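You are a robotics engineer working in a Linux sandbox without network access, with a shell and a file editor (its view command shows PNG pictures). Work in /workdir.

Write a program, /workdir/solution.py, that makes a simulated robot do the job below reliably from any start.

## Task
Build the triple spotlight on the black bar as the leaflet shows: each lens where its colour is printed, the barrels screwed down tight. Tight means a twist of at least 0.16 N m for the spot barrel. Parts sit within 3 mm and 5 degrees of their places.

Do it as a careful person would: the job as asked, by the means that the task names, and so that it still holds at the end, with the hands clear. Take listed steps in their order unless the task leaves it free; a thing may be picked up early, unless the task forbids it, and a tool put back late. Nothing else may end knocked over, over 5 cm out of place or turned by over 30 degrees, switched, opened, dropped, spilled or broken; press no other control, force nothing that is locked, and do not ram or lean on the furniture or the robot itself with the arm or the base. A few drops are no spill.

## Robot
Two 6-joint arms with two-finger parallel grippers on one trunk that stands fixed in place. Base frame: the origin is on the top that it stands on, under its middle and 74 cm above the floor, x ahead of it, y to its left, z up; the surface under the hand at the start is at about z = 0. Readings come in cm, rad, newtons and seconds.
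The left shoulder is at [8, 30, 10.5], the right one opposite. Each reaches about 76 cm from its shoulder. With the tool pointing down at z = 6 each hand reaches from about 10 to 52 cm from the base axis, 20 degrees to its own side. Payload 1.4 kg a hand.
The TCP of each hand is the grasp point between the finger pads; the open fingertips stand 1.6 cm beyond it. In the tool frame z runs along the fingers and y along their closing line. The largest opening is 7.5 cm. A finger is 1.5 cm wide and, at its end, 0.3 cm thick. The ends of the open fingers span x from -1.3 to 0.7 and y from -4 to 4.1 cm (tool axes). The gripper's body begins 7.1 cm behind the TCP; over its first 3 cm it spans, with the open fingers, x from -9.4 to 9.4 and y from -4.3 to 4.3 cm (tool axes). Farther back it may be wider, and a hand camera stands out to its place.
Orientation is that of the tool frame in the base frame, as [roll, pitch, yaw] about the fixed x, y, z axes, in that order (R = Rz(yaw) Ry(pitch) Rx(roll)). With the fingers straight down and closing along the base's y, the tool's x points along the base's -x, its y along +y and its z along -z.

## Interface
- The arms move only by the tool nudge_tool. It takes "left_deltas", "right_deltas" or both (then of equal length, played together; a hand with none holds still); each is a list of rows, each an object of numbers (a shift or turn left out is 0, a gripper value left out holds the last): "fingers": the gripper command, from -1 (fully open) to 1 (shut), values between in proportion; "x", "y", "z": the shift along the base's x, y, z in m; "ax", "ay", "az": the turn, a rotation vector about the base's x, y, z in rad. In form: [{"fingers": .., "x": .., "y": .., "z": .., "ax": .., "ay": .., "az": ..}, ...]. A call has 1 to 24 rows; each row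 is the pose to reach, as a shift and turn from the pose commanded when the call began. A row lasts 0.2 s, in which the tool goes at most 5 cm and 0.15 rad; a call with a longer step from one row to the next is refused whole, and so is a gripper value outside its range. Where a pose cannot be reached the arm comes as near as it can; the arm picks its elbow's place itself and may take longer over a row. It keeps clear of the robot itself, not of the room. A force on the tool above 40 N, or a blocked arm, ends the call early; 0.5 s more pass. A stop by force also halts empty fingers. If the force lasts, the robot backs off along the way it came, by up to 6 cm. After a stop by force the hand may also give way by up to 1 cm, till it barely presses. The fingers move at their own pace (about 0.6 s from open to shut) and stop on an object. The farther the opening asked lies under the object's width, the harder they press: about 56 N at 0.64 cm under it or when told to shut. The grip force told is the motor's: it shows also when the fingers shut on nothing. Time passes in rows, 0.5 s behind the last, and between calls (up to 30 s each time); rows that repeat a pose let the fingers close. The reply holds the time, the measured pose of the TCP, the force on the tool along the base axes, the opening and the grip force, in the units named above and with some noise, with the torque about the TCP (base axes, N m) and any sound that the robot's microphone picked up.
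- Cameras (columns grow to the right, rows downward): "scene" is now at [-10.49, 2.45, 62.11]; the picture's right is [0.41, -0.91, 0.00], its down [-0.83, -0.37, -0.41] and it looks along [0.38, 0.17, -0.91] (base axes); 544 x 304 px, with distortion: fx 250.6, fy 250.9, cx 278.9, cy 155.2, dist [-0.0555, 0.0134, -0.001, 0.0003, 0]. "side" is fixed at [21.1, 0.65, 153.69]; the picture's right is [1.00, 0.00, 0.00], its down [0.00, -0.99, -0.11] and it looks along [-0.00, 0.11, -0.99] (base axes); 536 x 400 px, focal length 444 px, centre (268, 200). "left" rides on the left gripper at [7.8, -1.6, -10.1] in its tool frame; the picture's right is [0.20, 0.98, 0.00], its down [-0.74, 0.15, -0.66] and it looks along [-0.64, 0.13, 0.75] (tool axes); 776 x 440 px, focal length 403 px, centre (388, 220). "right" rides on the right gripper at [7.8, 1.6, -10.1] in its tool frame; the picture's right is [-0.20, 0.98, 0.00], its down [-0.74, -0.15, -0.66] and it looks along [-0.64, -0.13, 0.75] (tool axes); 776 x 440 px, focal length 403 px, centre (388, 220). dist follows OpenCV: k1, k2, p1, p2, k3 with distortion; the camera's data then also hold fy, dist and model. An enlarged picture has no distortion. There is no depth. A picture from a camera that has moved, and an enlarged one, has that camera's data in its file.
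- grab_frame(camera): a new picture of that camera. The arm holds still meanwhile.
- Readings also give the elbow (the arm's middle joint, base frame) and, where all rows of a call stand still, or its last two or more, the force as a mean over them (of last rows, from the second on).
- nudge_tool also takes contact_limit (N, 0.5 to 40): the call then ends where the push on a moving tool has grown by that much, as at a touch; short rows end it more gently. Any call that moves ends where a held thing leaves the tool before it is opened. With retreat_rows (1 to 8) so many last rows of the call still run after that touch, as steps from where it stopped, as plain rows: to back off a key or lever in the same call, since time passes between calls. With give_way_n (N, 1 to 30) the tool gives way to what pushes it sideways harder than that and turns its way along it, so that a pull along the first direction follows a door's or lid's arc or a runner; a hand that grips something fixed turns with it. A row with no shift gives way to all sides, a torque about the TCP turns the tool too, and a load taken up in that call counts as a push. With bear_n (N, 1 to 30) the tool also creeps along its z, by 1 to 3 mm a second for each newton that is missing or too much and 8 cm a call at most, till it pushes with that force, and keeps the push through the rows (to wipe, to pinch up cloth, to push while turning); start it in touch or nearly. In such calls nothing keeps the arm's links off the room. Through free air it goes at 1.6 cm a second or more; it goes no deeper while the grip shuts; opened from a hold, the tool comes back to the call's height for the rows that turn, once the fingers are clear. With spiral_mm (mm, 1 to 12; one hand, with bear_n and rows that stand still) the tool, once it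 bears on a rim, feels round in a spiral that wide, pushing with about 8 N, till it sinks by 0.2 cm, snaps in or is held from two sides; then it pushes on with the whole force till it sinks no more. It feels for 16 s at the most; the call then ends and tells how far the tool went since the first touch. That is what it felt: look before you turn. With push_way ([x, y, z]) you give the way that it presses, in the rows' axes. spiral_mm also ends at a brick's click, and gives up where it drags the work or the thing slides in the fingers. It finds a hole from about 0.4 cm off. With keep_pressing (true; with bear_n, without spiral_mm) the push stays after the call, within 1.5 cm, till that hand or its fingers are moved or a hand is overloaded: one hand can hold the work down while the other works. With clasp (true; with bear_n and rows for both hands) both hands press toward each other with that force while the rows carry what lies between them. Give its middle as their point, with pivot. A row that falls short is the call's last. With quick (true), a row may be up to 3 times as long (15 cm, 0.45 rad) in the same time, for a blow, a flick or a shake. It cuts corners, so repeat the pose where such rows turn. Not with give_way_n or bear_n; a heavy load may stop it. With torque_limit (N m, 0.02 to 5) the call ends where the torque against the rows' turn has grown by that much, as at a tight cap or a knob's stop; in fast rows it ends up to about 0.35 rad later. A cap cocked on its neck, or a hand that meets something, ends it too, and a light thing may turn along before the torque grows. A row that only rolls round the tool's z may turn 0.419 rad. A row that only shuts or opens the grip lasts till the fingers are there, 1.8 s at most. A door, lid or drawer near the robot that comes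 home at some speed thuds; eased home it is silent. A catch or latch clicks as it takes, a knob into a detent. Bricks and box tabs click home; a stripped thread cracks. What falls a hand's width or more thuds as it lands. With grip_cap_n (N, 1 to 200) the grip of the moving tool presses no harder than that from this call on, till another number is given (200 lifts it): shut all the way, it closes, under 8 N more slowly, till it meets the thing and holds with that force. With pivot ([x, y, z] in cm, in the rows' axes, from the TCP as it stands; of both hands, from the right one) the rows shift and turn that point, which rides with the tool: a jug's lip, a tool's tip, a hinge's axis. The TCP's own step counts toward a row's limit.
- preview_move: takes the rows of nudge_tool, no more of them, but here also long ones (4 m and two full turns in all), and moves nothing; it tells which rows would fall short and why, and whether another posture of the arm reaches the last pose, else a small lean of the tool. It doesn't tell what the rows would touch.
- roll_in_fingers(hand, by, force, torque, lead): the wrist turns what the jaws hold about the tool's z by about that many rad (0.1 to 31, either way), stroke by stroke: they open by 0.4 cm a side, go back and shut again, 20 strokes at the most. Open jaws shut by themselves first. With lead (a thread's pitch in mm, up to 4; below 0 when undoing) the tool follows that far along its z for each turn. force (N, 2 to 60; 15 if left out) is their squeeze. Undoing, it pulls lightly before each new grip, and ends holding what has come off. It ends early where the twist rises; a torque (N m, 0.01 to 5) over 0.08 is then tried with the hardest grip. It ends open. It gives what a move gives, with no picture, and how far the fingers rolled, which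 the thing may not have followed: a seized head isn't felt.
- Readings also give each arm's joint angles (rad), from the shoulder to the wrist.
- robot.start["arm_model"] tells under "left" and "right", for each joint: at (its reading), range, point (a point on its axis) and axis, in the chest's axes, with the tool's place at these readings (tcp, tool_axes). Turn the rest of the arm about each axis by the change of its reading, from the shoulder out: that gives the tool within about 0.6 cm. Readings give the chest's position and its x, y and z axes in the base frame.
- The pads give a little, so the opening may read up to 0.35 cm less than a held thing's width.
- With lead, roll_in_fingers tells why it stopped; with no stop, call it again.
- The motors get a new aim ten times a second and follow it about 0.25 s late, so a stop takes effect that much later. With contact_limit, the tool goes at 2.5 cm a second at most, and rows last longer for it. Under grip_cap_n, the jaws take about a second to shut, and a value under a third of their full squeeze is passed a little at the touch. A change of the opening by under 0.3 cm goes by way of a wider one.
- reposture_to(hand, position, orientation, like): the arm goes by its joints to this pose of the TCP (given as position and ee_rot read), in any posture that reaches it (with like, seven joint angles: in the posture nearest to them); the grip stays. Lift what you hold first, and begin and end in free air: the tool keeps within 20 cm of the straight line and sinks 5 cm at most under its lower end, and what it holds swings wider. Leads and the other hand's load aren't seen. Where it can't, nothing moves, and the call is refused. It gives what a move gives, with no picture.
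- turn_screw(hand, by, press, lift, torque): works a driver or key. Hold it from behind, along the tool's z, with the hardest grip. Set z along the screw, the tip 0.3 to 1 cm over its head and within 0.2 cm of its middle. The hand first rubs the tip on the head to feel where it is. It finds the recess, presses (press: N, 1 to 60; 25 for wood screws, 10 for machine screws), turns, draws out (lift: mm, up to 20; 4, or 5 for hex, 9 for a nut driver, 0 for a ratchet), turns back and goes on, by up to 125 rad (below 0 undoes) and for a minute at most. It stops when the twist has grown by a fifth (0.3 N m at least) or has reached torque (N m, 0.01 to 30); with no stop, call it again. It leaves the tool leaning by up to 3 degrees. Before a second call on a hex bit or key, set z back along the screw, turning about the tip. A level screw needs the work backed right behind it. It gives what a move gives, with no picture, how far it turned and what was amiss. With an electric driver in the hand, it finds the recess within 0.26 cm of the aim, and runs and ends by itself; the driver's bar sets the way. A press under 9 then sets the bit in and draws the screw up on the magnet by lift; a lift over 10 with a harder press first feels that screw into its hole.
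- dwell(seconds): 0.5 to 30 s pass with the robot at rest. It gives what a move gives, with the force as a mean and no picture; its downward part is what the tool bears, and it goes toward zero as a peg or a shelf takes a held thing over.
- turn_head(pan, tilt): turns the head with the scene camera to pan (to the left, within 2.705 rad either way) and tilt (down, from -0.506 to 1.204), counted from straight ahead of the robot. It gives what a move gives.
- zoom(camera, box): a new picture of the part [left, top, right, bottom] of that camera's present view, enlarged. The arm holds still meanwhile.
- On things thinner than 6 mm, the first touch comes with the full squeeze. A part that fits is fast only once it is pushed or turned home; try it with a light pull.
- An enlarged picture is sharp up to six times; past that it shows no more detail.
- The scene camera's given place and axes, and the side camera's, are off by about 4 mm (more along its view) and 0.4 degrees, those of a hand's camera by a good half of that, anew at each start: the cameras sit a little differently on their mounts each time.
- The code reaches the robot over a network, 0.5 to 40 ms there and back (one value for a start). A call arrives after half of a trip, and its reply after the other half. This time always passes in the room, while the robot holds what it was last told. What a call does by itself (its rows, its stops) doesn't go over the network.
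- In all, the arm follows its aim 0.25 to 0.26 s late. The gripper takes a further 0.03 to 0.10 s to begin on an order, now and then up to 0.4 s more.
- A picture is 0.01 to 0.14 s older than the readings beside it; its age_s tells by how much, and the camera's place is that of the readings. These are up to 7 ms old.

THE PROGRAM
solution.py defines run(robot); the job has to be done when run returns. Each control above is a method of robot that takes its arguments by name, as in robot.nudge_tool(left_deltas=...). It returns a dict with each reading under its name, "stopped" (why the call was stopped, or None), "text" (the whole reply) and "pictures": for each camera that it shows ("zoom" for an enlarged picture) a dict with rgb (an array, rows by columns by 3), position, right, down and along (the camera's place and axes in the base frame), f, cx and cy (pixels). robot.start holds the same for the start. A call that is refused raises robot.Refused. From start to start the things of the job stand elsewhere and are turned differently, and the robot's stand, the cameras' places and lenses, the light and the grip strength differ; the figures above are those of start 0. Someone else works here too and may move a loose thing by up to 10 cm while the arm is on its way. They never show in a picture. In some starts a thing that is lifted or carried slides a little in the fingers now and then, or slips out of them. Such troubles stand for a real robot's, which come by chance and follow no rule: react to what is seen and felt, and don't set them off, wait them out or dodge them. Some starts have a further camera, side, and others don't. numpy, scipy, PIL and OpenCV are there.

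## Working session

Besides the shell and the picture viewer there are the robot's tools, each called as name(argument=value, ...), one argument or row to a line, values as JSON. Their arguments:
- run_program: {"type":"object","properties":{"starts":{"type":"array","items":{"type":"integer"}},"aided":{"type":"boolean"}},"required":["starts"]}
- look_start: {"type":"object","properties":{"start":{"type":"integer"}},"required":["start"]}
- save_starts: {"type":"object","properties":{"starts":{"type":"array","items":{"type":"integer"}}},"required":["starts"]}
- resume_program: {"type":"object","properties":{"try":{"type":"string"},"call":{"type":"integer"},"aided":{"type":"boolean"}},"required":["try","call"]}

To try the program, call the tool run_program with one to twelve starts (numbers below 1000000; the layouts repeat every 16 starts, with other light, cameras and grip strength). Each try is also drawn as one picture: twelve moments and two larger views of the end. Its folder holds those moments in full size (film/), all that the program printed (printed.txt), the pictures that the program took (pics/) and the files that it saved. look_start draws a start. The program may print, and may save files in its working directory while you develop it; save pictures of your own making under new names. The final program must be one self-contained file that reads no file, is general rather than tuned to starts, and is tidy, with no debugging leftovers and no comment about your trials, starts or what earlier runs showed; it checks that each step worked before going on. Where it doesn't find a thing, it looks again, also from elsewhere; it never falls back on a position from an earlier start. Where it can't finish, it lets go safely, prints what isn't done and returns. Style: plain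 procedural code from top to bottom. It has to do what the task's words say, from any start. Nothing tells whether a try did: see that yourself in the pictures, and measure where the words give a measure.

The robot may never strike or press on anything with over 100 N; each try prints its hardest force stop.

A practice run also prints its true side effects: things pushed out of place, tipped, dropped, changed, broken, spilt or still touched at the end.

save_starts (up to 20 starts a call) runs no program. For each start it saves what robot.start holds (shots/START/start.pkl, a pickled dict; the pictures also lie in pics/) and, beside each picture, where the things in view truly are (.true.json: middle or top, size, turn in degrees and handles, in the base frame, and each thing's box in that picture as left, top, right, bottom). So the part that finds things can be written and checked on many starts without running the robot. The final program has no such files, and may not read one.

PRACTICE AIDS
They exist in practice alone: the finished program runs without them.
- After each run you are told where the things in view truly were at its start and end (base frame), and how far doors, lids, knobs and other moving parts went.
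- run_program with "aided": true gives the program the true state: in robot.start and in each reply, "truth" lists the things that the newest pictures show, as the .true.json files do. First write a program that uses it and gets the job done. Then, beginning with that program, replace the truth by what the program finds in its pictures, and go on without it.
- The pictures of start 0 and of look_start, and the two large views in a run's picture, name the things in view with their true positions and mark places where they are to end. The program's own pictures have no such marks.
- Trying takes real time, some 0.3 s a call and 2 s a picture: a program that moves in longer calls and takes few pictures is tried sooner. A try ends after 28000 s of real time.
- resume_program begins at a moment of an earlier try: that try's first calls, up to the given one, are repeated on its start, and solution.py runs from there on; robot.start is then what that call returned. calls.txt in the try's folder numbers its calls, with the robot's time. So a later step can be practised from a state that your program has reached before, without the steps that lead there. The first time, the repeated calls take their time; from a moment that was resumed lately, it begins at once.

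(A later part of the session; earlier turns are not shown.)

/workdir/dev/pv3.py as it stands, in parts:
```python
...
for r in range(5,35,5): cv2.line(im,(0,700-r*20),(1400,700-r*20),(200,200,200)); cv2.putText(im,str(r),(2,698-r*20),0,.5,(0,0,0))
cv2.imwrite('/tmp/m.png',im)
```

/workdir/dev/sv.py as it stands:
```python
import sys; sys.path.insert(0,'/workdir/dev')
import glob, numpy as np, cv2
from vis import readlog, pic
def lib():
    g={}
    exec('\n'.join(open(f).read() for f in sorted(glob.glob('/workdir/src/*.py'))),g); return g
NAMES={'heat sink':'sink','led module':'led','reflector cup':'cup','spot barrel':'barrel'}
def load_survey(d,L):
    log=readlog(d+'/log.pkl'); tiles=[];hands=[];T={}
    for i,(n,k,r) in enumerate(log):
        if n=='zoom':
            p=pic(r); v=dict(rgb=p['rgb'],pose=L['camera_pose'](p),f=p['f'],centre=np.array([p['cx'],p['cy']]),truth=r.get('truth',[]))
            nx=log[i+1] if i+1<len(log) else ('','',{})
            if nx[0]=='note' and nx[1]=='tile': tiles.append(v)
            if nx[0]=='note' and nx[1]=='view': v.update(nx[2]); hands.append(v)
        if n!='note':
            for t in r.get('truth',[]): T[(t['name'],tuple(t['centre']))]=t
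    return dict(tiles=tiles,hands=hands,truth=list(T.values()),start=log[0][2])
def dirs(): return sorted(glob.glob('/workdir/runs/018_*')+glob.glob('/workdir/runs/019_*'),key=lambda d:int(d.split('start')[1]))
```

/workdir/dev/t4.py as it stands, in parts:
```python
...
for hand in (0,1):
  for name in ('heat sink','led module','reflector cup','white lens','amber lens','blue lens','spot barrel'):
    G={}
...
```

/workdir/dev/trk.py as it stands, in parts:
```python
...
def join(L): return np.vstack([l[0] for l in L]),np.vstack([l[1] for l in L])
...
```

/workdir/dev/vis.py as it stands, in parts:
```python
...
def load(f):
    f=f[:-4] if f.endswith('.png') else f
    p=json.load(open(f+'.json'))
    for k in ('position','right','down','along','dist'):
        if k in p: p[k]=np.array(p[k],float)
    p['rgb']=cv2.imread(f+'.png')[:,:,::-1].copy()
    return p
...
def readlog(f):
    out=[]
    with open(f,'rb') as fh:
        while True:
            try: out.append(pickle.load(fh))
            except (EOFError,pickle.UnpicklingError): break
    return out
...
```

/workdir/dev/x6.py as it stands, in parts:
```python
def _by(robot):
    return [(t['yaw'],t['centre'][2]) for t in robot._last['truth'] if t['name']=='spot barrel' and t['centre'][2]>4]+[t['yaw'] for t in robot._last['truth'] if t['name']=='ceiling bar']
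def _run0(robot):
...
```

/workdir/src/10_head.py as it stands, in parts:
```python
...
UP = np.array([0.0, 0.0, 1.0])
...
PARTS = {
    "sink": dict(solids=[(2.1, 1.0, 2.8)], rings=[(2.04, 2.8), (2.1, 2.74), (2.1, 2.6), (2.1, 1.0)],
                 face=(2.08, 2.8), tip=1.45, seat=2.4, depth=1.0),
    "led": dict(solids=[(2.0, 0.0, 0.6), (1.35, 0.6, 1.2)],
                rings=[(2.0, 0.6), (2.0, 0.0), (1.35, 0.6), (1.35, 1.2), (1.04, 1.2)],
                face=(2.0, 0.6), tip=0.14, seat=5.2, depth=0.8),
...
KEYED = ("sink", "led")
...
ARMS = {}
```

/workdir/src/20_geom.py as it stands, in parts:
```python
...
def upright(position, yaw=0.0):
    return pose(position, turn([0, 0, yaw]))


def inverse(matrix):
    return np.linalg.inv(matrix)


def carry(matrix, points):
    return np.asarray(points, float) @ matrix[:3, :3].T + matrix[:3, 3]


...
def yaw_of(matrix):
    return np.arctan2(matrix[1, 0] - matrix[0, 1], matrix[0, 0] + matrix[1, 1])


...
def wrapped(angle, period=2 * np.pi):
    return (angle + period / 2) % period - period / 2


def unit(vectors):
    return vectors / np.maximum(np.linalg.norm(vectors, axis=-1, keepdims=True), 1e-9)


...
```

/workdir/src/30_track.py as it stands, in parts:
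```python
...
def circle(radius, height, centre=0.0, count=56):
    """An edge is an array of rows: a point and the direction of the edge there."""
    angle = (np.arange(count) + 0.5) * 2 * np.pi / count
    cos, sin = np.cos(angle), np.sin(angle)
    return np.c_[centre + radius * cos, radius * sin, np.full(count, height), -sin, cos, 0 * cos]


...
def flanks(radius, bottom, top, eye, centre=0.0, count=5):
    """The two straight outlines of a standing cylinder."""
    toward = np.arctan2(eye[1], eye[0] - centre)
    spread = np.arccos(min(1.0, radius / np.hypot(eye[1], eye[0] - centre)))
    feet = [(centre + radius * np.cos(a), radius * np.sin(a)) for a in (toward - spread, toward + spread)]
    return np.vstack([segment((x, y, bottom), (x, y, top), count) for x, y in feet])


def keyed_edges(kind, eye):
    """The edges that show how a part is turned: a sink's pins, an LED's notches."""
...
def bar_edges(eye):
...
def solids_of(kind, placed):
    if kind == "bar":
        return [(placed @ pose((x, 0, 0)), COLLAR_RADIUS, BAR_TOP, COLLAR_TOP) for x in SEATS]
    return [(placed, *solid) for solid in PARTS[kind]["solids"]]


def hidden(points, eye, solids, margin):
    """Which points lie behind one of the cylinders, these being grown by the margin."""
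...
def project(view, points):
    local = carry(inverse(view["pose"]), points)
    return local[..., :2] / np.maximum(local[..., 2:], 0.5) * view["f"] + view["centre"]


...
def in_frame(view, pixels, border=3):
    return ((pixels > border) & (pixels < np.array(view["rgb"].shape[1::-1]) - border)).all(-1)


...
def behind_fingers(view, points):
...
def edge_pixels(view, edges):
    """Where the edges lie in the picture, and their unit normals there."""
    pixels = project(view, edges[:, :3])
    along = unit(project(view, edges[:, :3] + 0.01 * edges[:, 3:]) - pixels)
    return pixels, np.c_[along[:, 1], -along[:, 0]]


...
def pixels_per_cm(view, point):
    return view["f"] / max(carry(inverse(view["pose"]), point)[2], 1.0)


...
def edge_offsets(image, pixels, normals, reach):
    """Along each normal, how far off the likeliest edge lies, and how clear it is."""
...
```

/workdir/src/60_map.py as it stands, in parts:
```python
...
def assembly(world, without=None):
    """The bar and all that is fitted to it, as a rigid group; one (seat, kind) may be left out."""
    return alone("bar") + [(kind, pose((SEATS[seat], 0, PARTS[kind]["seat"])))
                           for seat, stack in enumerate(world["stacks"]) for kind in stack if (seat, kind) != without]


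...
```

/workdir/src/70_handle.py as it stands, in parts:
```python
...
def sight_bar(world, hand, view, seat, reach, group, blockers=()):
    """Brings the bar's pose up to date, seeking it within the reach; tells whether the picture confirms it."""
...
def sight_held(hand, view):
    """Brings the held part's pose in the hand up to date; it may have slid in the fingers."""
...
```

```bash
cd /workdir/dev; cat > ds.py <<'E'
import pickle,glob,copy,numpy as np,cv2,sys
sys.path.insert(0,'/workdir/dev')
from sv import lib
cv2.setNumThreads(1)
NAMES={'heat sink':'sink','led module':'led','reflector cup':'cup','spot barrel':'barrel','amber lens':'lens','white lens':'lens','blue lens':'lens'}
def records(pat='022',fns=('measure','inspect')):
    for f in sorted(glob.glob('/workdir/runs/%s*/views.pkl'%pat)):
        for r in pickle.load(open(f,'rb')):
            if r['fn'] in fns: r['run']=f.split('/')[-2].split('start')[1]; yield r
def restore(L,r):
    L['ARMS'].clear(); L['ARMS'].update(copy.deepcopy(r['arms']))
    v=dict(copy.deepcopy(r['view']),rgb=cv2.imread(r['png'])[:,:,::-1].copy())
    return copy.deepcopy(r['world']),v
def true_stacks(r):
    b=[t for t in r['truth'] if t['name']=='ceiling bar']
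    return b[0] if b else None
def draw(L,v,groups,text=''):
    im=v['rgb'][:,:,::-1].copy()
    for edges,col in groups:
        for q in L['project'](v,edges[:,:3]): cv2.circle(im,(int(q[0]*16-8),int(q[1]*16-8)),18,col,-1,cv2.LINE_AA,4)
    cv2.putText(im,text,(3,20),0,.6,(0,255,255),2); return im
def sheet(ims,cols,name='/tmp/m.png',w=620):
    ims=[cv2.resize(i,(w,int(w*i.shape[0]/i.shape[1])),interpolation=cv2.INTER_AREA) for i in ims]
    h=max(i.shape[0] for i in ims); ims=[np.pad(i,((0,h-i.shape[0]),(0,0),(0,0))) for i in ims]
    ims+=[0*ims[0]]*(-len(ims)%cols)
    cv2.imwrite(name,np.vstack([np.hstack(ims[i:i+cols]) for i in range(0,len(ims),cols)]))
E
cat > b1.py <<'E'
from ds import *
import collections,time
L=lib(); globals().update({k:v for k,v in L.items() if not k.startswith('__')})
R=[r for r in records() if r['fn']=='measure']
print(len(R),collections.Counter((r['arms'][r['hand']]['held']['kind'],r['args']['reach']) for r in R))
res=[]; t=time.time()
for r in R:
    if r['args']['reach']>1: continue
    w,v=restore(L,r); h=r['hand']; held=ARMS[h]['held']; kind=held['kind']; seat=r['args']['seat']
    try:
        P=sight_held(h,v); tool0=v['tool'].copy()
        if not sight_bar(w,h,v,seat,0.3,assembly(w),[(kind,P)]): continue
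    except Setback: continue
    P=v['tool']@held['pose']
    res.append(dict(run=r['run'],n=r['n'],kind=kind,colour=held['colour'],seat=seat,bar=w['bar'],part=P,view={k:x for k,x in v.items() if k not in('rgb',)},png=r['png'],truth=r['truth'],stacks=w['stacks']))
pickle.dump(res,open('/tmp/b1.pkl','wb')); print(len(res),time.time()-t)
E
OMP_NUM_THREADS=1 python3 b1.py
```

```text
1075 Counter({('lens', 0.3): 219, ('sink', 0.3): 195, ('led', 0.3): 170, ('barrel', 0.3): 166, ('cup', 0.3): 140, ('lens', 2.5): 46, ('barrel', 2.5): 45, ('sink', 2.5): 37, ('led', 2.5): 30, ('cup', 2.5): 27})
866 212.82288432121277
```

```bash
cd /workdir/dev; cat > b2.py <<'E'
from ds import *
import collections
L=lib(); globals().update({k:v for k,v in L.items() if not k.startswith('__')})
res=pickle.load(open(sys.argv[1] if len(sys.argv)>1 else '/tmp/b1.pkl','rb'))
H={'sink':1.8,'led':.6,'cup':1.15,'lens':.6,'barrel':3.5}
S=collections.defaultdict(list)
for r in res:
    tb=[t for t in r['truth'] if t['name']=='ceiling bar']
    c=carry(r['part'],(0,0,H[r['kind']]))
    tp=[t for t in r['truth'] if NAMES.get(t['name'])==r['kind']]
    if not tb or not tp: continue
    tp=min(tp,key=lambda t:np.linalg.norm(np.array(t['centre'])-c)); 
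    if np.linalg.norm(np.array(tp['centre'])-c)>4: continue
    yaw=np.radians(tb[0]['yaw']); yaw+=np.pi*np.round(wrapped(yaw_of(r['bar'])-yaw)/np.pi)
    B=upright(np.array(tb[0]['centre'])*[1,1,0],yaw)
    e=r['bar'][:3,:3]@(carry(inverse(r['bar']),c)-carry(inverse(B),tp['centre']))
    f=unit((c-r['view']['pose'][:3,3])*[1,1,0])
    S[r['kind'],r['colour']].append((int(r['run']),e@f,e@np.cross(UP,f),e[2],r['seat']))
for k,v in S.items():
    v=np.array(v); print(k,len(v),'mean fwd/side/z mm',(v[:,1:4].mean(0)*10).round(2),'sd',(v[:,1:4].std(0)*10).round(2))
    print('   z by run/seat',[round(float(v[(v[:,0]==a)&(v[:,4]==s),3].mean()*10),1) for a in np.unique(v[:,0]) for s in range(3) if ((v[:,0]==a)&(v[:,4]==s)).sum()>1])
E
python3 b2.py
```

```text
('sink', None) 195 mean fwd/side/z mm [-0.13  0.17 -0.35] sd [0.66 0.49 0.89]
   z by run/seat [-1.1, 0.8, -0.3, -0.3, 0.5, -0.3, -0.2, -0.4, 0.7, 0.1, -1.0, -0.6, 0.3, -0.3, 0.7, -0.3, -0.2, 0.3, -0.6, -0.2, -0.6, 0.9, 0.5, 0.1, -1.5, 0.4, -2.5, -0.5, -0.1, -0.1, -1.2, -0.3, -1.8]
('led', None) 170 mean fwd/side/z mm [-0.18  0.15  0.02] sd [0.64 0.51 0.61]
   z by run/seat [-0.3, -0.4, -0.4, 0.2, 0.3, 0.5, -0.4, 0.1, 1.3, -0.2, -0.3, -0.1, -0.5, -0.2, 0.5, -0.7, 0.4, -0.2, 0.3, -0.2, -0.3, -0.3, 1.1, -0.9, 0.7, -0.4, -0.2, -0.3, 0.7, 0.1]
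('cup', None) 140 mean fwd/side/z mm [ 0.45 -0.04 -0.71] sd [0.89 0.59 0.98]
   z by run/seat [-2.3, -0.4, 1.1, -0.8, -0.5, 0.0, 0.0, -1.1, 0.1, -0.3, -1.6, -1.3, -0.4, -0.9, -1.2, -1.0, -0.5, -0.8, -1.8, -2.0, -0.2, -0.2, -1.8, 0.0, -1.2, 0.6, 0.3]
('lens', 'blue') 74 mean fwd/side/z mm [-0.4   0.73  0.68] sd [1.19 1.36 1.17]
   z by run/seat [-0.2, 0.3, 0.3, -0.6, 0.5, -0.9, 0.5, 1.5]
('lens', 'white') 74 mean fwd/side/z mm [ 0.45 -0.03  0.2 ] sd [0.93 1.03 0.99]
   z by run/seat [-1.7, 0.3, -0.5, -0.0, 0.7, 0.6, 0.3, -0.0]
('lens', 'amber') 60 mean fwd/side/z mm [-0.62  0.41 -0.08] sd [1.18 1.3  0.88]
   z by run/seat [0.8, 0.0, -0.5, -1.1, -0.4, 0.2, -1.1]
('barrel', None) 153 mean fwd/side/z mm [ 0.38  0.03 -0.3 ] sd [1.06 0.66 0.9 ]
   z by run/seat [-1.3, 0.2, -0.4, 1.8, 0.3, -0.9, -0.0, 0.1, -1.0, 0.5, -0.4, -1.4, -0.8, -1.3, -0.6, 0.6, -0.7, -0.6, -0.0, 0.0]
```

```bash
cd /workdir/dev; cat > b3.py <<'E'
from ds import *
import collections
L=lib(); globals().update({k:v for k,v in L.items() if not k.startswith('__')})
res=pickle.load(open('/tmp/b1.pkl','rb'))
def named(kind,eye):
    if kind=='bar':
        e=bar_edges(eye); out=[]
        for s in range(3): out+=[('collar top',e[6*s]),('collar foot',e[6*s+1]),('pocket',np.vstack(e[6*s+2:6*s+6]))]
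        return out+[('long',e[18]),('end',e[19]),('long',e[20]),('end',e[21])]
    return [('ring%s'%(r,),circle(*r)) for r in PARTS[kind]['rings']]+[('flank%s'%(s,),flanks(*s,eye)) for s in PARTS[kind]['solids']]+([('key',np.vstack(keyed_edges(kind,eye)))] if kind in KEYED else [])
S=collections.defaultdict(list)
for r in res[::2]:
    v=dict(r['view'],rgb=cv2.imread(r['png'])[:,:,::-1].copy()); eye=v['pose'][:3,3]
    image=cv2.GaussianBlur(np.sqrt(v['rgb'].astype(np.float32)),(0,0),1.0)
    w=dict(stacks=r['stacks']); G=[(k,r['bar']@l) for k,l in assembly(w)]
    own=[s for k,m in G for s in solids_of(k,m)]; oth=solids_of(r['kind'],r['part'])
    for gi,(k,m) in enumerate(G+[(r['kind'],r['part'])]):
        held=gi==len(G); seat=int(round(carry(inverse(r['bar']),m[:3,3])[0]/10))+1
        top='held' if held else '' if k=='bar' else 'top' if r['stacks'][seat][-1]==k else 'under'
        for name,rows in named(k,carry(inverse(m),eye)):
            E=np.c_[carry(m,rows[:,:3]),rows[:,3:]@m[:3,:3].T]; P=E[:,:3]
            un=(hidden(P,eye,oth,-.04) if held else hidden(P,eye,own,-0.04)|hidden(P,eye,oth,0.12))|behind_fingers(v,P)
            E=E[~un&in_frame(v,project(v,P))]
            if len(E)<2: continue
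            px,nr=edge_pixels(v,E); sc=pixels_per_cm(v,E[:,:3].mean(0))
            off,cl=edge_offsets(image,px,nr,max(2,0.04*sc)); ok=(cl>.25)&(np.abs(off)<0.6*max(2,.04*sc))
            off2,cl2=edge_offsets(image,px,nr,max(3,0.12*sc))
            near=((E[:,:2]-(m[:2,3] if k!='bar' else E[:,:2].mean(0)))@unit(eye[:2]-m[:2,3]))>0
            up=np.sign(nr@unit(project(v,E[:,:3].mean(0)+UP*.1)-project(v,E[:,:3].mean(0))))
            for side,mk in (('near',near),('far',~near)) if 'ring' in name or 'collar' in name else (('',near|~near),):
                if mk.sum(): S[k,top,name,side].append((mk.sum(),ok[mk].sum(),(cl2[mk]>.25).sum(),np.median((off2*up)[mk&(cl2>.25)])/sc*10 if (mk&(cl2>.25)).sum()>2 else np.nan))
for k in sorted(S):
    a=np.array(S[k],float)
    if a[:,0].sum()>300: print('%-52s n %6d conf %.2f clear %.2f  off up mm %5.2f sd %.2f'%(' '.join(k),a[:,0].sum(),a[:,1].sum()/a[:,0].sum(),a[:,2].sum()/a[:,0].sum(),np.nanmedian(a[:,3]),np.nanstd(a[:,3])))
E
OMP_NUM_THREADS=1 python3 b3.py 2>/dev/null
```

```text
bar  collar foot far                                 n   6023 conf 0.73 clear 0.99  off up mm -0.00 sd 0.22
bar  collar foot near                                n   7788 conf 0.83 clear 1.00  off up mm  0.06 sd 0.22
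bar  collar top far                                  n   6217 conf 0.75 clear 0.98  off up mm  0.01 sd 0.23
bar  collar top near                                 n   8085 conf 0.77 clear 0.97  off up mm -0.03 sd 0.20
bar  end                                             n   2697 conf 0.85 clear 0.99  off up mm  0.03 sd 0.30
bar  long                                            n   8593 conf 0.75 clear 0.94  off up mm -0.05 sd 0.36
bar  pocket                                          n    624 conf 0.96 clear 1.00  off up mm -0.03 sd 0.06
barrel held flank(2.8, 0.0, 7.0)                     n    770 conf 0.86 clear 0.99  off up mm -0.11 sd 0.09
barrel held ring(1.9, 7.0) far                       n   2150 conf 0.64 clear 0.93  off up mm  0.30 sd 0.10
barrel held ring(1.9, 7.0) near                      n   2162 conf 0.85 clear 1.00  off up mm -0.23 sd 0.07
barrel held ring(2.72, 7.0) far                      n   2152 conf 0.94 clear 0.99  off up mm -0.04 sd 0.09
barrel held ring(2.72, 7.0) near                     n   2160 conf 0.71 clear 0.87  off up mm  0.23 sd 0.06
barrel held ring(2.8, 0.0) near                      n   1977 conf 0.96 clear 0.99  off up mm -0.00 sd 0.03
barrel held ring(2.8, 6.9) far                       n    343 conf 0.76 clear 1.00  off up mm -0.19 sd 0.13
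barrel held ring(2.8, 6.9) near                      n   2160 conf 0.91 clear 0.99  off up mm  0.00 sd 0.02
barrel top flank(2.8, 0.0, 7.0)                      n    347 conf 0.85 clear 0.99  off up mm -0.01 sd 0.17
barrel top ring(1.9, 7.0) far                        n   1045 conf 0.95 clear 1.00  off up mm  0.12 sd 0.10
barrel top ring(1.9, 7.0) near                       n   1065 conf 0.86 clear 0.99  off up mm -0.16 sd 0.16
barrel top ring(2.72, 7.0) far                       n   1009 conf 0.91 clear 1.00  off up mm -0.03 sd 0.15
barrel top ring(2.72, 7.0) near                      n   1018 conf 0.48 clear 0.81  off up mm  0.07 sd 0.54
barrel top ring(2.8, 0.0) near                       n    877 conf 0.90 clear 0.98  off up mm  0.15 sd 0.24
barrel top ring(2.8, 6.9) near                       n   1016 conf 0.94 clear 1.00  off up mm -0.03 sd 0.14
cup held flank(2.2, 0.5, 2.3)                        n    710 conf 0.79 clear 0.98  off up mm -0.02 sd 0.11
cup held ring(1.96, 2.3) far                         n   1986 conf 1.00 clear 1.00  off up mm  0.04 sd 0.03
cup held ring(1.96, 2.3) near                        n   1990 conf 0.95 clear 0.98  off up mm  0.03 sd 0.02
cup held ring(2.2, 0.5) near                         n   1892 conf 0.60 clear 0.98  off up mm  0.18 sd 0.15
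cup held ring(2.2, 2.3) far                          n   1985 conf 0.95 clear 1.00  off up mm -0.03 sd 0.03
cup held ring(2.2, 2.3) near                         n   1991 conf 0.78 clear 0.89  off up mm -0.07 sd 0.03
cup top flank(2.2, 0.5, 2.3)                         n    681 conf 0.57 clear 0.86  off up mm  0.05 sd 0.28
cup top ring(1.96, 2.3) near                         n    683 conf 0.69 clear 0.97  off up mm  0.05 sd 0.21
cup top ring(2.2, 0.5) near                          n   3587 conf 0.56 clear 0.95  off up mm  0.02 sd 0.30
cup top ring(2.2, 2.3) near                          n   1529 conf 0.53 clear 0.81  off up mm -0.02 sd 0.27
cup under flank(2.2, 0.5, 2.3)                       n    722 conf 0.63 clear 0.96  off up mm  0.11 sd 0.34
cup under ring(2.2, 0.5) near                        n   2773 conf 0.50 clear 0.96  off up mm  0.17 sd 0.34
cup under ring(2.2, 2.3) near                        n   2018 conf 0.82 clear 0.97  off up mm -0.07 sd 0.26
led held flank(1.35, 0.6, 1.2)                       n    840 conf 0.93 clear 1.00  off up mm -0.03 sd 0.02
led held flank(2.0, 0.0, 0.6)                        n    840 conf 0.54 clear 1.00  off up mm  0.20 sd 0.08
led held key                                         n   3061 conf 0.77 clear 0.97  off up mm -0.00 sd 0.03
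led held ring(1.04, 1.2) far                         n   2354 conf 0.77 clear 0.91  off up mm  0.02 sd 0.07
led held ring(1.04, 1.2) near                        n   2350 conf 0.88 clear 1.00  off up mm  0.03 sd 0.02
led held ring(1.35, 0.6) near                        n   2352 conf 0.79 clear 0.87  off up mm -0.02 sd 0.02
led held ring(1.35, 1.2) far                         n   2352 conf 0.88 clear 0.96  off up mm  0.00 sd 0.02
led held ring(1.35, 1.2) near                        n   2352 conf 0.81 clear 0.86  off up mm -0.03 sd 0.01
led held ring(2.0, 0.0) near                         n   2290 conf 0.81 clear 0.97  off up mm  0.01 sd 0.09
led held ring(2.0, 0.6) far                          n   2282 conf 0.80 clear 0.97  off up mm -0.03 sd 0.02
led held ring(2.0, 0.6) near                         n   2350 conf 0.80 clear 0.93  off up mm  0.01 sd 0.02
led top flank(2.0, 0.0, 0.6)                         n    343 conf 0.57 clear 1.00  off up mm -0.07 sd 0.33
led top key                                          n   1022 conf 0.73 clear 0.99  off up mm -0.03 sd 0.27
led top ring(1.04, 1.2) near                         n    365 conf 0.89 clear 1.00  off up mm  0.06 sd 0.09
led top ring(1.35, 0.6) near                         n    521 conf 0.81 clear 0.93  off up mm -0.03 sd 0.10
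led top ring(1.35, 1.2) near                         n    381 conf 0.93 clear 0.94  off up mm -0.04 sd 0.06
led top ring(2.0, 0.0) near                          n   2160 conf 0.49 clear 0.95  off up mm -0.30 sd 0.35
led top ring(2.0, 0.6) near                          n   1508 conf 0.67 clear 0.91  off up mm -0.02 sd 0.22
led under flank(2.0, 0.0, 0.6)                       n    690 conf 0.50 clear 0.98  off up mm  0.01 sd 0.42
led under key                                        n   2932 conf 0.56 clear 0.97  off up mm -0.03 sd 0.28
led under ring(2.0, 0.0) near                        n   6266 conf 0.53 clear 0.97  off up mm -0.36 sd 0.31
led under ring(2.0, 0.6) near                        n   4753 conf 0.57 clear 0.97  off up mm  0.12 sd 0.35
lens held flank(2.2, 0.4, 1.2)                       n   1040 conf 0.61 clear 1.00  off up mm  0.23 sd 0.09
lens held ring(2.12, 1.2) far                        n   2913 conf 0.93 clear 1.00  off up mm  0.03 sd 0.04
lens held ring(2.12, 1.2) near                       n   2911 conf 0.85 clear 0.98  off up mm  0.02 sd 0.19
lens held ring(2.2, 0.4) near                        n   2753 conf 0.90 clear 1.00  off up mm -0.03 sd 0.04
lens held ring(2.2, 1.115) far                       n   2324 conf 0.80 clear 1.00  off up mm -0.10 sd 0.06
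lens held ring(2.2, 1.115) near                      n   2911 conf 0.90 clear 1.00  off up mm -0.00 sd 0.04
lens top flank(2.2, 0.4, 1.2)                        n    640 conf 0.75 clear 0.95  off up mm  0.05 sd 0.32
lens top ring(2.12, 1.2) far                         n   1552 conf 0.81 clear 0.98  off up mm  0.04 sd 0.23
lens top ring(2.12, 1.2) near                        n   1838 conf 0.47 clear 0.92  off up mm -0.32 sd 0.45
lens top ring(2.2, 0.4) near                         n   2018 conf 0.82 clear 0.97  off up mm -0.07 sd 0.26
lens top ring(2.2, 1.115) far                        n    723 conf 0.83 clear 0.96  off up mm -0.05 sd 0.25
lens top ring(2.2, 1.115) near                       n   1856 conf 0.84 clear 0.98  off up mm  0.06 sd 0.17
sink held flank(2.1, 1.0, 2.8)                       n    970 conf 0.65 clear 1.00  off up mm  0.21 sd 0.09
sink held key                                        n   2328 conf 0.86 clear 1.00  off up mm  0.02 sd 0.06
sink held ring(2.04, 2.8) far                        n   2708 conf 0.91 clear 0.99  off up mm  0.02 sd 0.04
sink held ring(2.04, 2.8) near                       n   2724 conf 0.84 clear 1.00  off up mm -0.21 sd 0.30
sink held ring(2.1, 1.0) near                        n   2603 conf 0.81 clear 1.00  off up mm  0.03 sd 0.06
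sink held ring(2.1, 2.6) near                        n   2723 conf 0.33 clear 1.00  off up mm  0.45 sd 0.14
sink held ring(2.1, 2.74) far                        n   2709 conf 0.84 clear 1.00  off up mm -0.03 sd 0.04
sink held ring(2.1, 2.74) near                       n   2723 conf 0.87 clear 1.00  off up mm  0.01 sd 0.09
sink top flank(2.1, 1.0, 2.8)                        n   1007 conf 0.68 clear 1.00  off up mm  0.04 sd 0.19
sink top key                                         n    600 conf 0.70 clear 0.99  off up mm  0.11 sd 0.31
sink top ring(2.04, 2.8) near                        n   2144 conf 0.47 clear 0.97  off up mm -0.64 sd 0.26
sink top ring(2.1, 1.0) near                         n   3683 conf 0.73 clear 1.00  off up mm  0.09 sd 0.15
sink top ring(2.1, 2.6) near                         n   2691 conf 0.45 clear 1.00  off up mm  0.43 sd 0.39
sink top ring(2.1, 2.74) near                        n   2475 conf 0.84 clear 1.00  off up mm -0.04 sd 0.18
sink under flank(2.1, 1.0, 2.8)                      n   3391 conf 0.67 clear 0.99  off up mm  0.05 sd 0.22
sink under ring(2.04, 2.8) near                      n   8742 conf 0.53 clear 0.99  off up mm -0.43 sd 0.34
sink under ring(2.1, 1.0) near                       n  10545 conf 0.68 clear 0.99  off up mm  0.11 sd 0.24
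sink under ring(2.1, 2.6) near                       n   9408 conf 0.49 clear 0.98  off up mm  0.30 sd 0.30
sink under ring(2.1, 2.74) far                       n    320 conf 0.64 clear 0.98  off up mm  0.02 sd 0.29
sink under ring(2.1, 2.74) near                      n   9214 conf 0.70 clear 0.99  off up mm  0.00 sd 0.26
```

```bash
cd /workdir/dev; cat > sp.py <<'E'
import glob,sys,re
from vis import *
for d in sorted(glob.glob('/workdir/runs/%s_*'%sys.argv[1])):
    log=readlog(d+'/log.pkl'); tr=open(d+'/trace.txt').read().split('\n')
    for i,(n,k,r) in enumerate(log):
        if n=='nudge_tool' and 'spiral_mm' in k:
            h='left' if 'left_deltas' in k else 'right'
            rel=lambda j:[re.search(r'\[(\w+).*rel (\[.*?\])',l).groups() for l in tr if re.match(r'\s*%d\s+measure'%j,l)]
            txt=[l for l in r['text'].split('\n') if not l.startswith(('left_','right_','chest','head','time','stops'))]
            print(d[-2:],i,'dt %.1f'%(r['time']-log[i-1][2]['time']),rel(i-1),[x[1] for x in rel(i+1)],txt,r['stopped'])
E
python3 sp.py 022 | cut -c1-230
```

```text
Traceback (most recent call last):
  File "/workdir/dev/sp.py", line 10, in <module>
    print(d[-2:],i,'dt %.1f'%(r['time']-log[i-1][2]['time']),rel(i-1),[x[1] for x in rel(i+1)],txt,r['stopped'])
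                                        ~~~~~~~~~~~^^^^^^^^
KeyError: 'time'
```

```bash
cd /workdir/dev; sed -i "s/log\[i-1\]\[2\]\['time'\]/log[i-2][2]['time']/" sp.py; python3 sp.py 022 | cut -c1-230; python3 -c "
from vis import *
log=readlog('/workdir/runs/022_start57/log.pkl'); print(log[530][2]['text']); print([k for k in log[530][2]]); print(log[529][2]['text'])"
```

```text
49 455 dt 18.8 [('lens', '[-1.2  0.1  6.  -0.3  0.2 -0.4]')] ['[-0.9  0.3  0.8 -0.8  4.5 -0.6]'] ["right joints allow a turn about the tool's z of: [4.189, 0.0]", 'the right tool went since the first touch: [-0.03, 0.0, 0.01]'] No
50 161 dt 4.1 [('sink', '[-0.5 -0.4 10.1  0.   0.   0.4]')] ['[ 0.1  0.4 -0.1  1.4 -1.2  0.6]'] ["left joints allow a turn about the tool's z of: [2.443, -1.745]", 'the left tool went since the first touch: [-0.01, 0.01, -0.71]', 
51 252 dt 18.1 [('led', '[ 2.1  1.  11.7  0.1  0.1 -0.1]')] ['[ 1.3  0.7  1.4  0.5  0.1 -0.3]'] ["right joints allow a turn about the tool's z of: [3.142, -1.047]", 'the right tool went since the first touch: [0.0, 0.0, -0.03]'] N
51 375 dt 18.0 [('cup', '[ 0.5 -0.7  9.1 -0.1 -0.2 -0.2]')] ['[ 0.7  0.2 -1.3  0.7 -0.9 -0.3]'] ["right joints allow a turn about the tool's z of: [2.094, -2.269]", 'the right tool went since the first touch: [0.03, 0.01, -0.03]']
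53 450 dt 17.6 [('lens', '[ 0.3 -1.2  5.5 -0.4  0.1  0.1]')] ['[ 0.2 -0.9  0.6  1.3  2.9 -0.1]'] ["right joints allow a turn about the tool's z of: [1.396, -2.793]", 'the right tool went since the first touch: [0.02, 0.02, -0.14]'
54 290 dt 18.1 [('led', '[-0.1 -0.7  9.7  0.1  0.3 -0.3]')] ['[-0.2 -0.8  0.  -1.   0.1 -0.6]'] ["right joints allow a turn about the tool's z of: [2.793, -1.396]", 'the right tool went since the first touch: [0.01, -0.01, -0.02]'
54 521 dt 17.9 [('lens', '[ 0.2  0.1  7.5  0.3 -0.4  0.2]')] ['[-0.2  0.4  2.5  2.4 -0.  -0.2]'] ["right joints allow a turn about the tool's z of: [0.873, -3.316]", 'the right tool went since the first touch: [0.0, 0.01, -0.05]']
54 545 dt 17.8 [('lens', '[ 0.2  1.6  6.4 -0.4 -0.2 -0.3]')] ['[-1.1  0.8  2.8  1.8 -0.1 -0. ]'] ["right joints allow a turn about the tool's z of: [0.873, -3.316]", 'the right tool went since the first touch: [0.02, 0.0, -0.01]']
54 807 dt 18.5 [('lens', '[ 1.9 -0.9  3.5  0.6 -0.1  0.5]')] ['[ 1.1 -1.   1.1 -2.  -2.  -0.8]'] ["right joints allow a turn about the tool's z of: [4.014, -0.175]", 'the right tool went since the first touch: [0.02, 0.01, -0.04]'
57 228 dt 6.6 [('sink', '[ 0.2 -0.5 13.6  0.2 -0.2 -0.1]')] ['[-0.1  0.6 -0.8  0.9  0.  -1.6]'] ["right joints allow a turn about the tool's z of: [1.571, -2.618]", 'the right tool went since the first touch: [-0.03, -0.01, -0.78]
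57 484 dt 17.8 [('cup', '[-0.2 -1.8  8.2  0.   0.2  0.1]')] ['[-1.1 -0.6 -1.3 -1.  -1.7  0.1]'] ["right joints allow a turn about the tool's z of: [3.665, -0.349]", 'the right tool went since the first touch: [-0.29, -0.04, -0.44]
57 530 dt 17.6 [('lens', '[ 0.4 -0.7  5.4  0.   0.2 -0. ]')] ['[ 1.6  0.5  3.3  2.5  0.1 -0.5]'] ["left joints allow a turn about the tool's z of: [2.094, -2.094]", 'the left tool went since the first touch: [-0.05, 0.02, -0.07]']
57 738 dt 18.3 [('lens', '[-1.7  0.5  7.1  1.3  1.2  0.2]')] ['[-1.6 -1.5  1.   2.2  2.2 -0. ]'] ["right joints allow a turn about the tool's z of: [0.0, -1.047]", 'the right tool went since the first touch: [0.03, -0.04, 0.02]'] 
59 340 dt 18.1 [('cup', '[ 0.4 -0.6  7.9 -0.  -0.1 -0.2]')] ['[ 1.7  0.3 -0.2  0.7 -1.  -0.9]'] ["right joints allow a turn about the tool's z of: [2.094, -2.269]", 'the right tool went since the first touch: [0.04, -0.03, -0.03]'
59 404 dt 18.0 [('lens', '[-0.3 -1.6  7.2  0.9  0.7 -0.4]')] ['[-1.2  0.1 -0.2  1.  -0.1 -0.7]'] ["right joints allow a turn about the tool's z of: [1.745, -2.443]", 'the right tool went since the first touch: [0.05, -0.04, -0.03]
59 480 dt 17.9 [('lens', '[-0.5 -0.   7.  -0.2 -0.5 -0.3]')] ['[ 0.3 -0.9  1.4 -0.2 -0.9 -1.1]'] ["right joints allow a turn about the tool's z of: [2.094, -2.094]", 'the right tool went since the first touch: [0.06, -0.04, -0.02]
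61 313 dt 18.0 [('cup', '[-0.2  0.2  7.5  0.2 -0.2  0.1]')] ['[-1.2 -0.4 -1.2  0.2 -0.7 -0.6]'] ["right joints allow a turn about the tool's z of: [2.094, -2.269]", 'the right tool went since the first touch: [0.03, -0.02, -0.01]'
62 77 dt 18.7 [('sink', '[-0.1 -0.2  5.5 -0.2  0.6 -0.1]')] ['[ 1.2  0.1 -1.5  0.8 -2.1 -1. ]'] ["left joints allow a turn about the tool's z of: [0.349, -3.84]", 'the left tool went since the first touch: [0.0, -0.01, 0.01]'] Non
time: 943.1
left_position: [33.08, 16.33, 9.58]
left_ee_rot: [-3.093, 0.014, 2.723]
left_force: [3.0, -0.8, 11.6]
left_mean force: [0.34, -0.43, 9.22]
left_wrist_torque: [-0.09, 0.08, 0.06]
left_grip_width: 4.26
left_gripper_force: 23.9
left_joint angles: [0.438, 0.278, 0.0, 1.623, 1.227, 1.522, 0.019]
left_elbow: [14.3, 26.09, 35.88]
right_position: [14.68, -45.66, 16.21]
right_ee_rot: [3.115, 0.038, 2.021]
right_force: [0.4, -1.2, 0.9]
right_mean force: [0.36, -0.68, 0.12]
right_wrist_torque: [-0.07, 0.0, 0.03]
right_grip_width: 6.58
right_gripper_force: 0.1
right_joint angles: [-1.094, -0.211, 0.0, 1.861, 1.454, 1.546, 0.026]
right_elbow: [4.4, -26.89, 36.29]
left joints allow a turn about the tool's z of: [2.094, -2.094]
the left tool went since the first touch: [-0.05, 0.02, -0.07]
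chest position: [-0.0, -0.01, 10.49]
chest axes: [[1.0, 0.0, 0.0001], [0.0, 1.0, 0.0001], [-0.0001, -0.0001, 1.0]]
head pan, tilt: [0.148, 1.011]
stops so far: 1, the hardest at 40 N
['stopped', 'text', 'time', 'left_position', 'left_ee_rot', 'left_force', 'left_mean force', 'left_wrist_torque', 'left_grip_width', 'left_gripper_force', 'left_joint angles', 'left_elbow', 'right_position', 'right_ee_rot', 'right_force', 'right_mean force', 'right_wrist_torque', 'right_grip_width', 'right_gripper_force', 'right_joint angles', 'right_elbow', "left joints allow a turn about the tool's z of", 'the left tool went since the first touch', 'chest position', 'chest axes', 'head pan, tilt', 'stops so far', 'truth', 'pictures', 'real']
1.72 times; it has an f, cx and cy of its own
```

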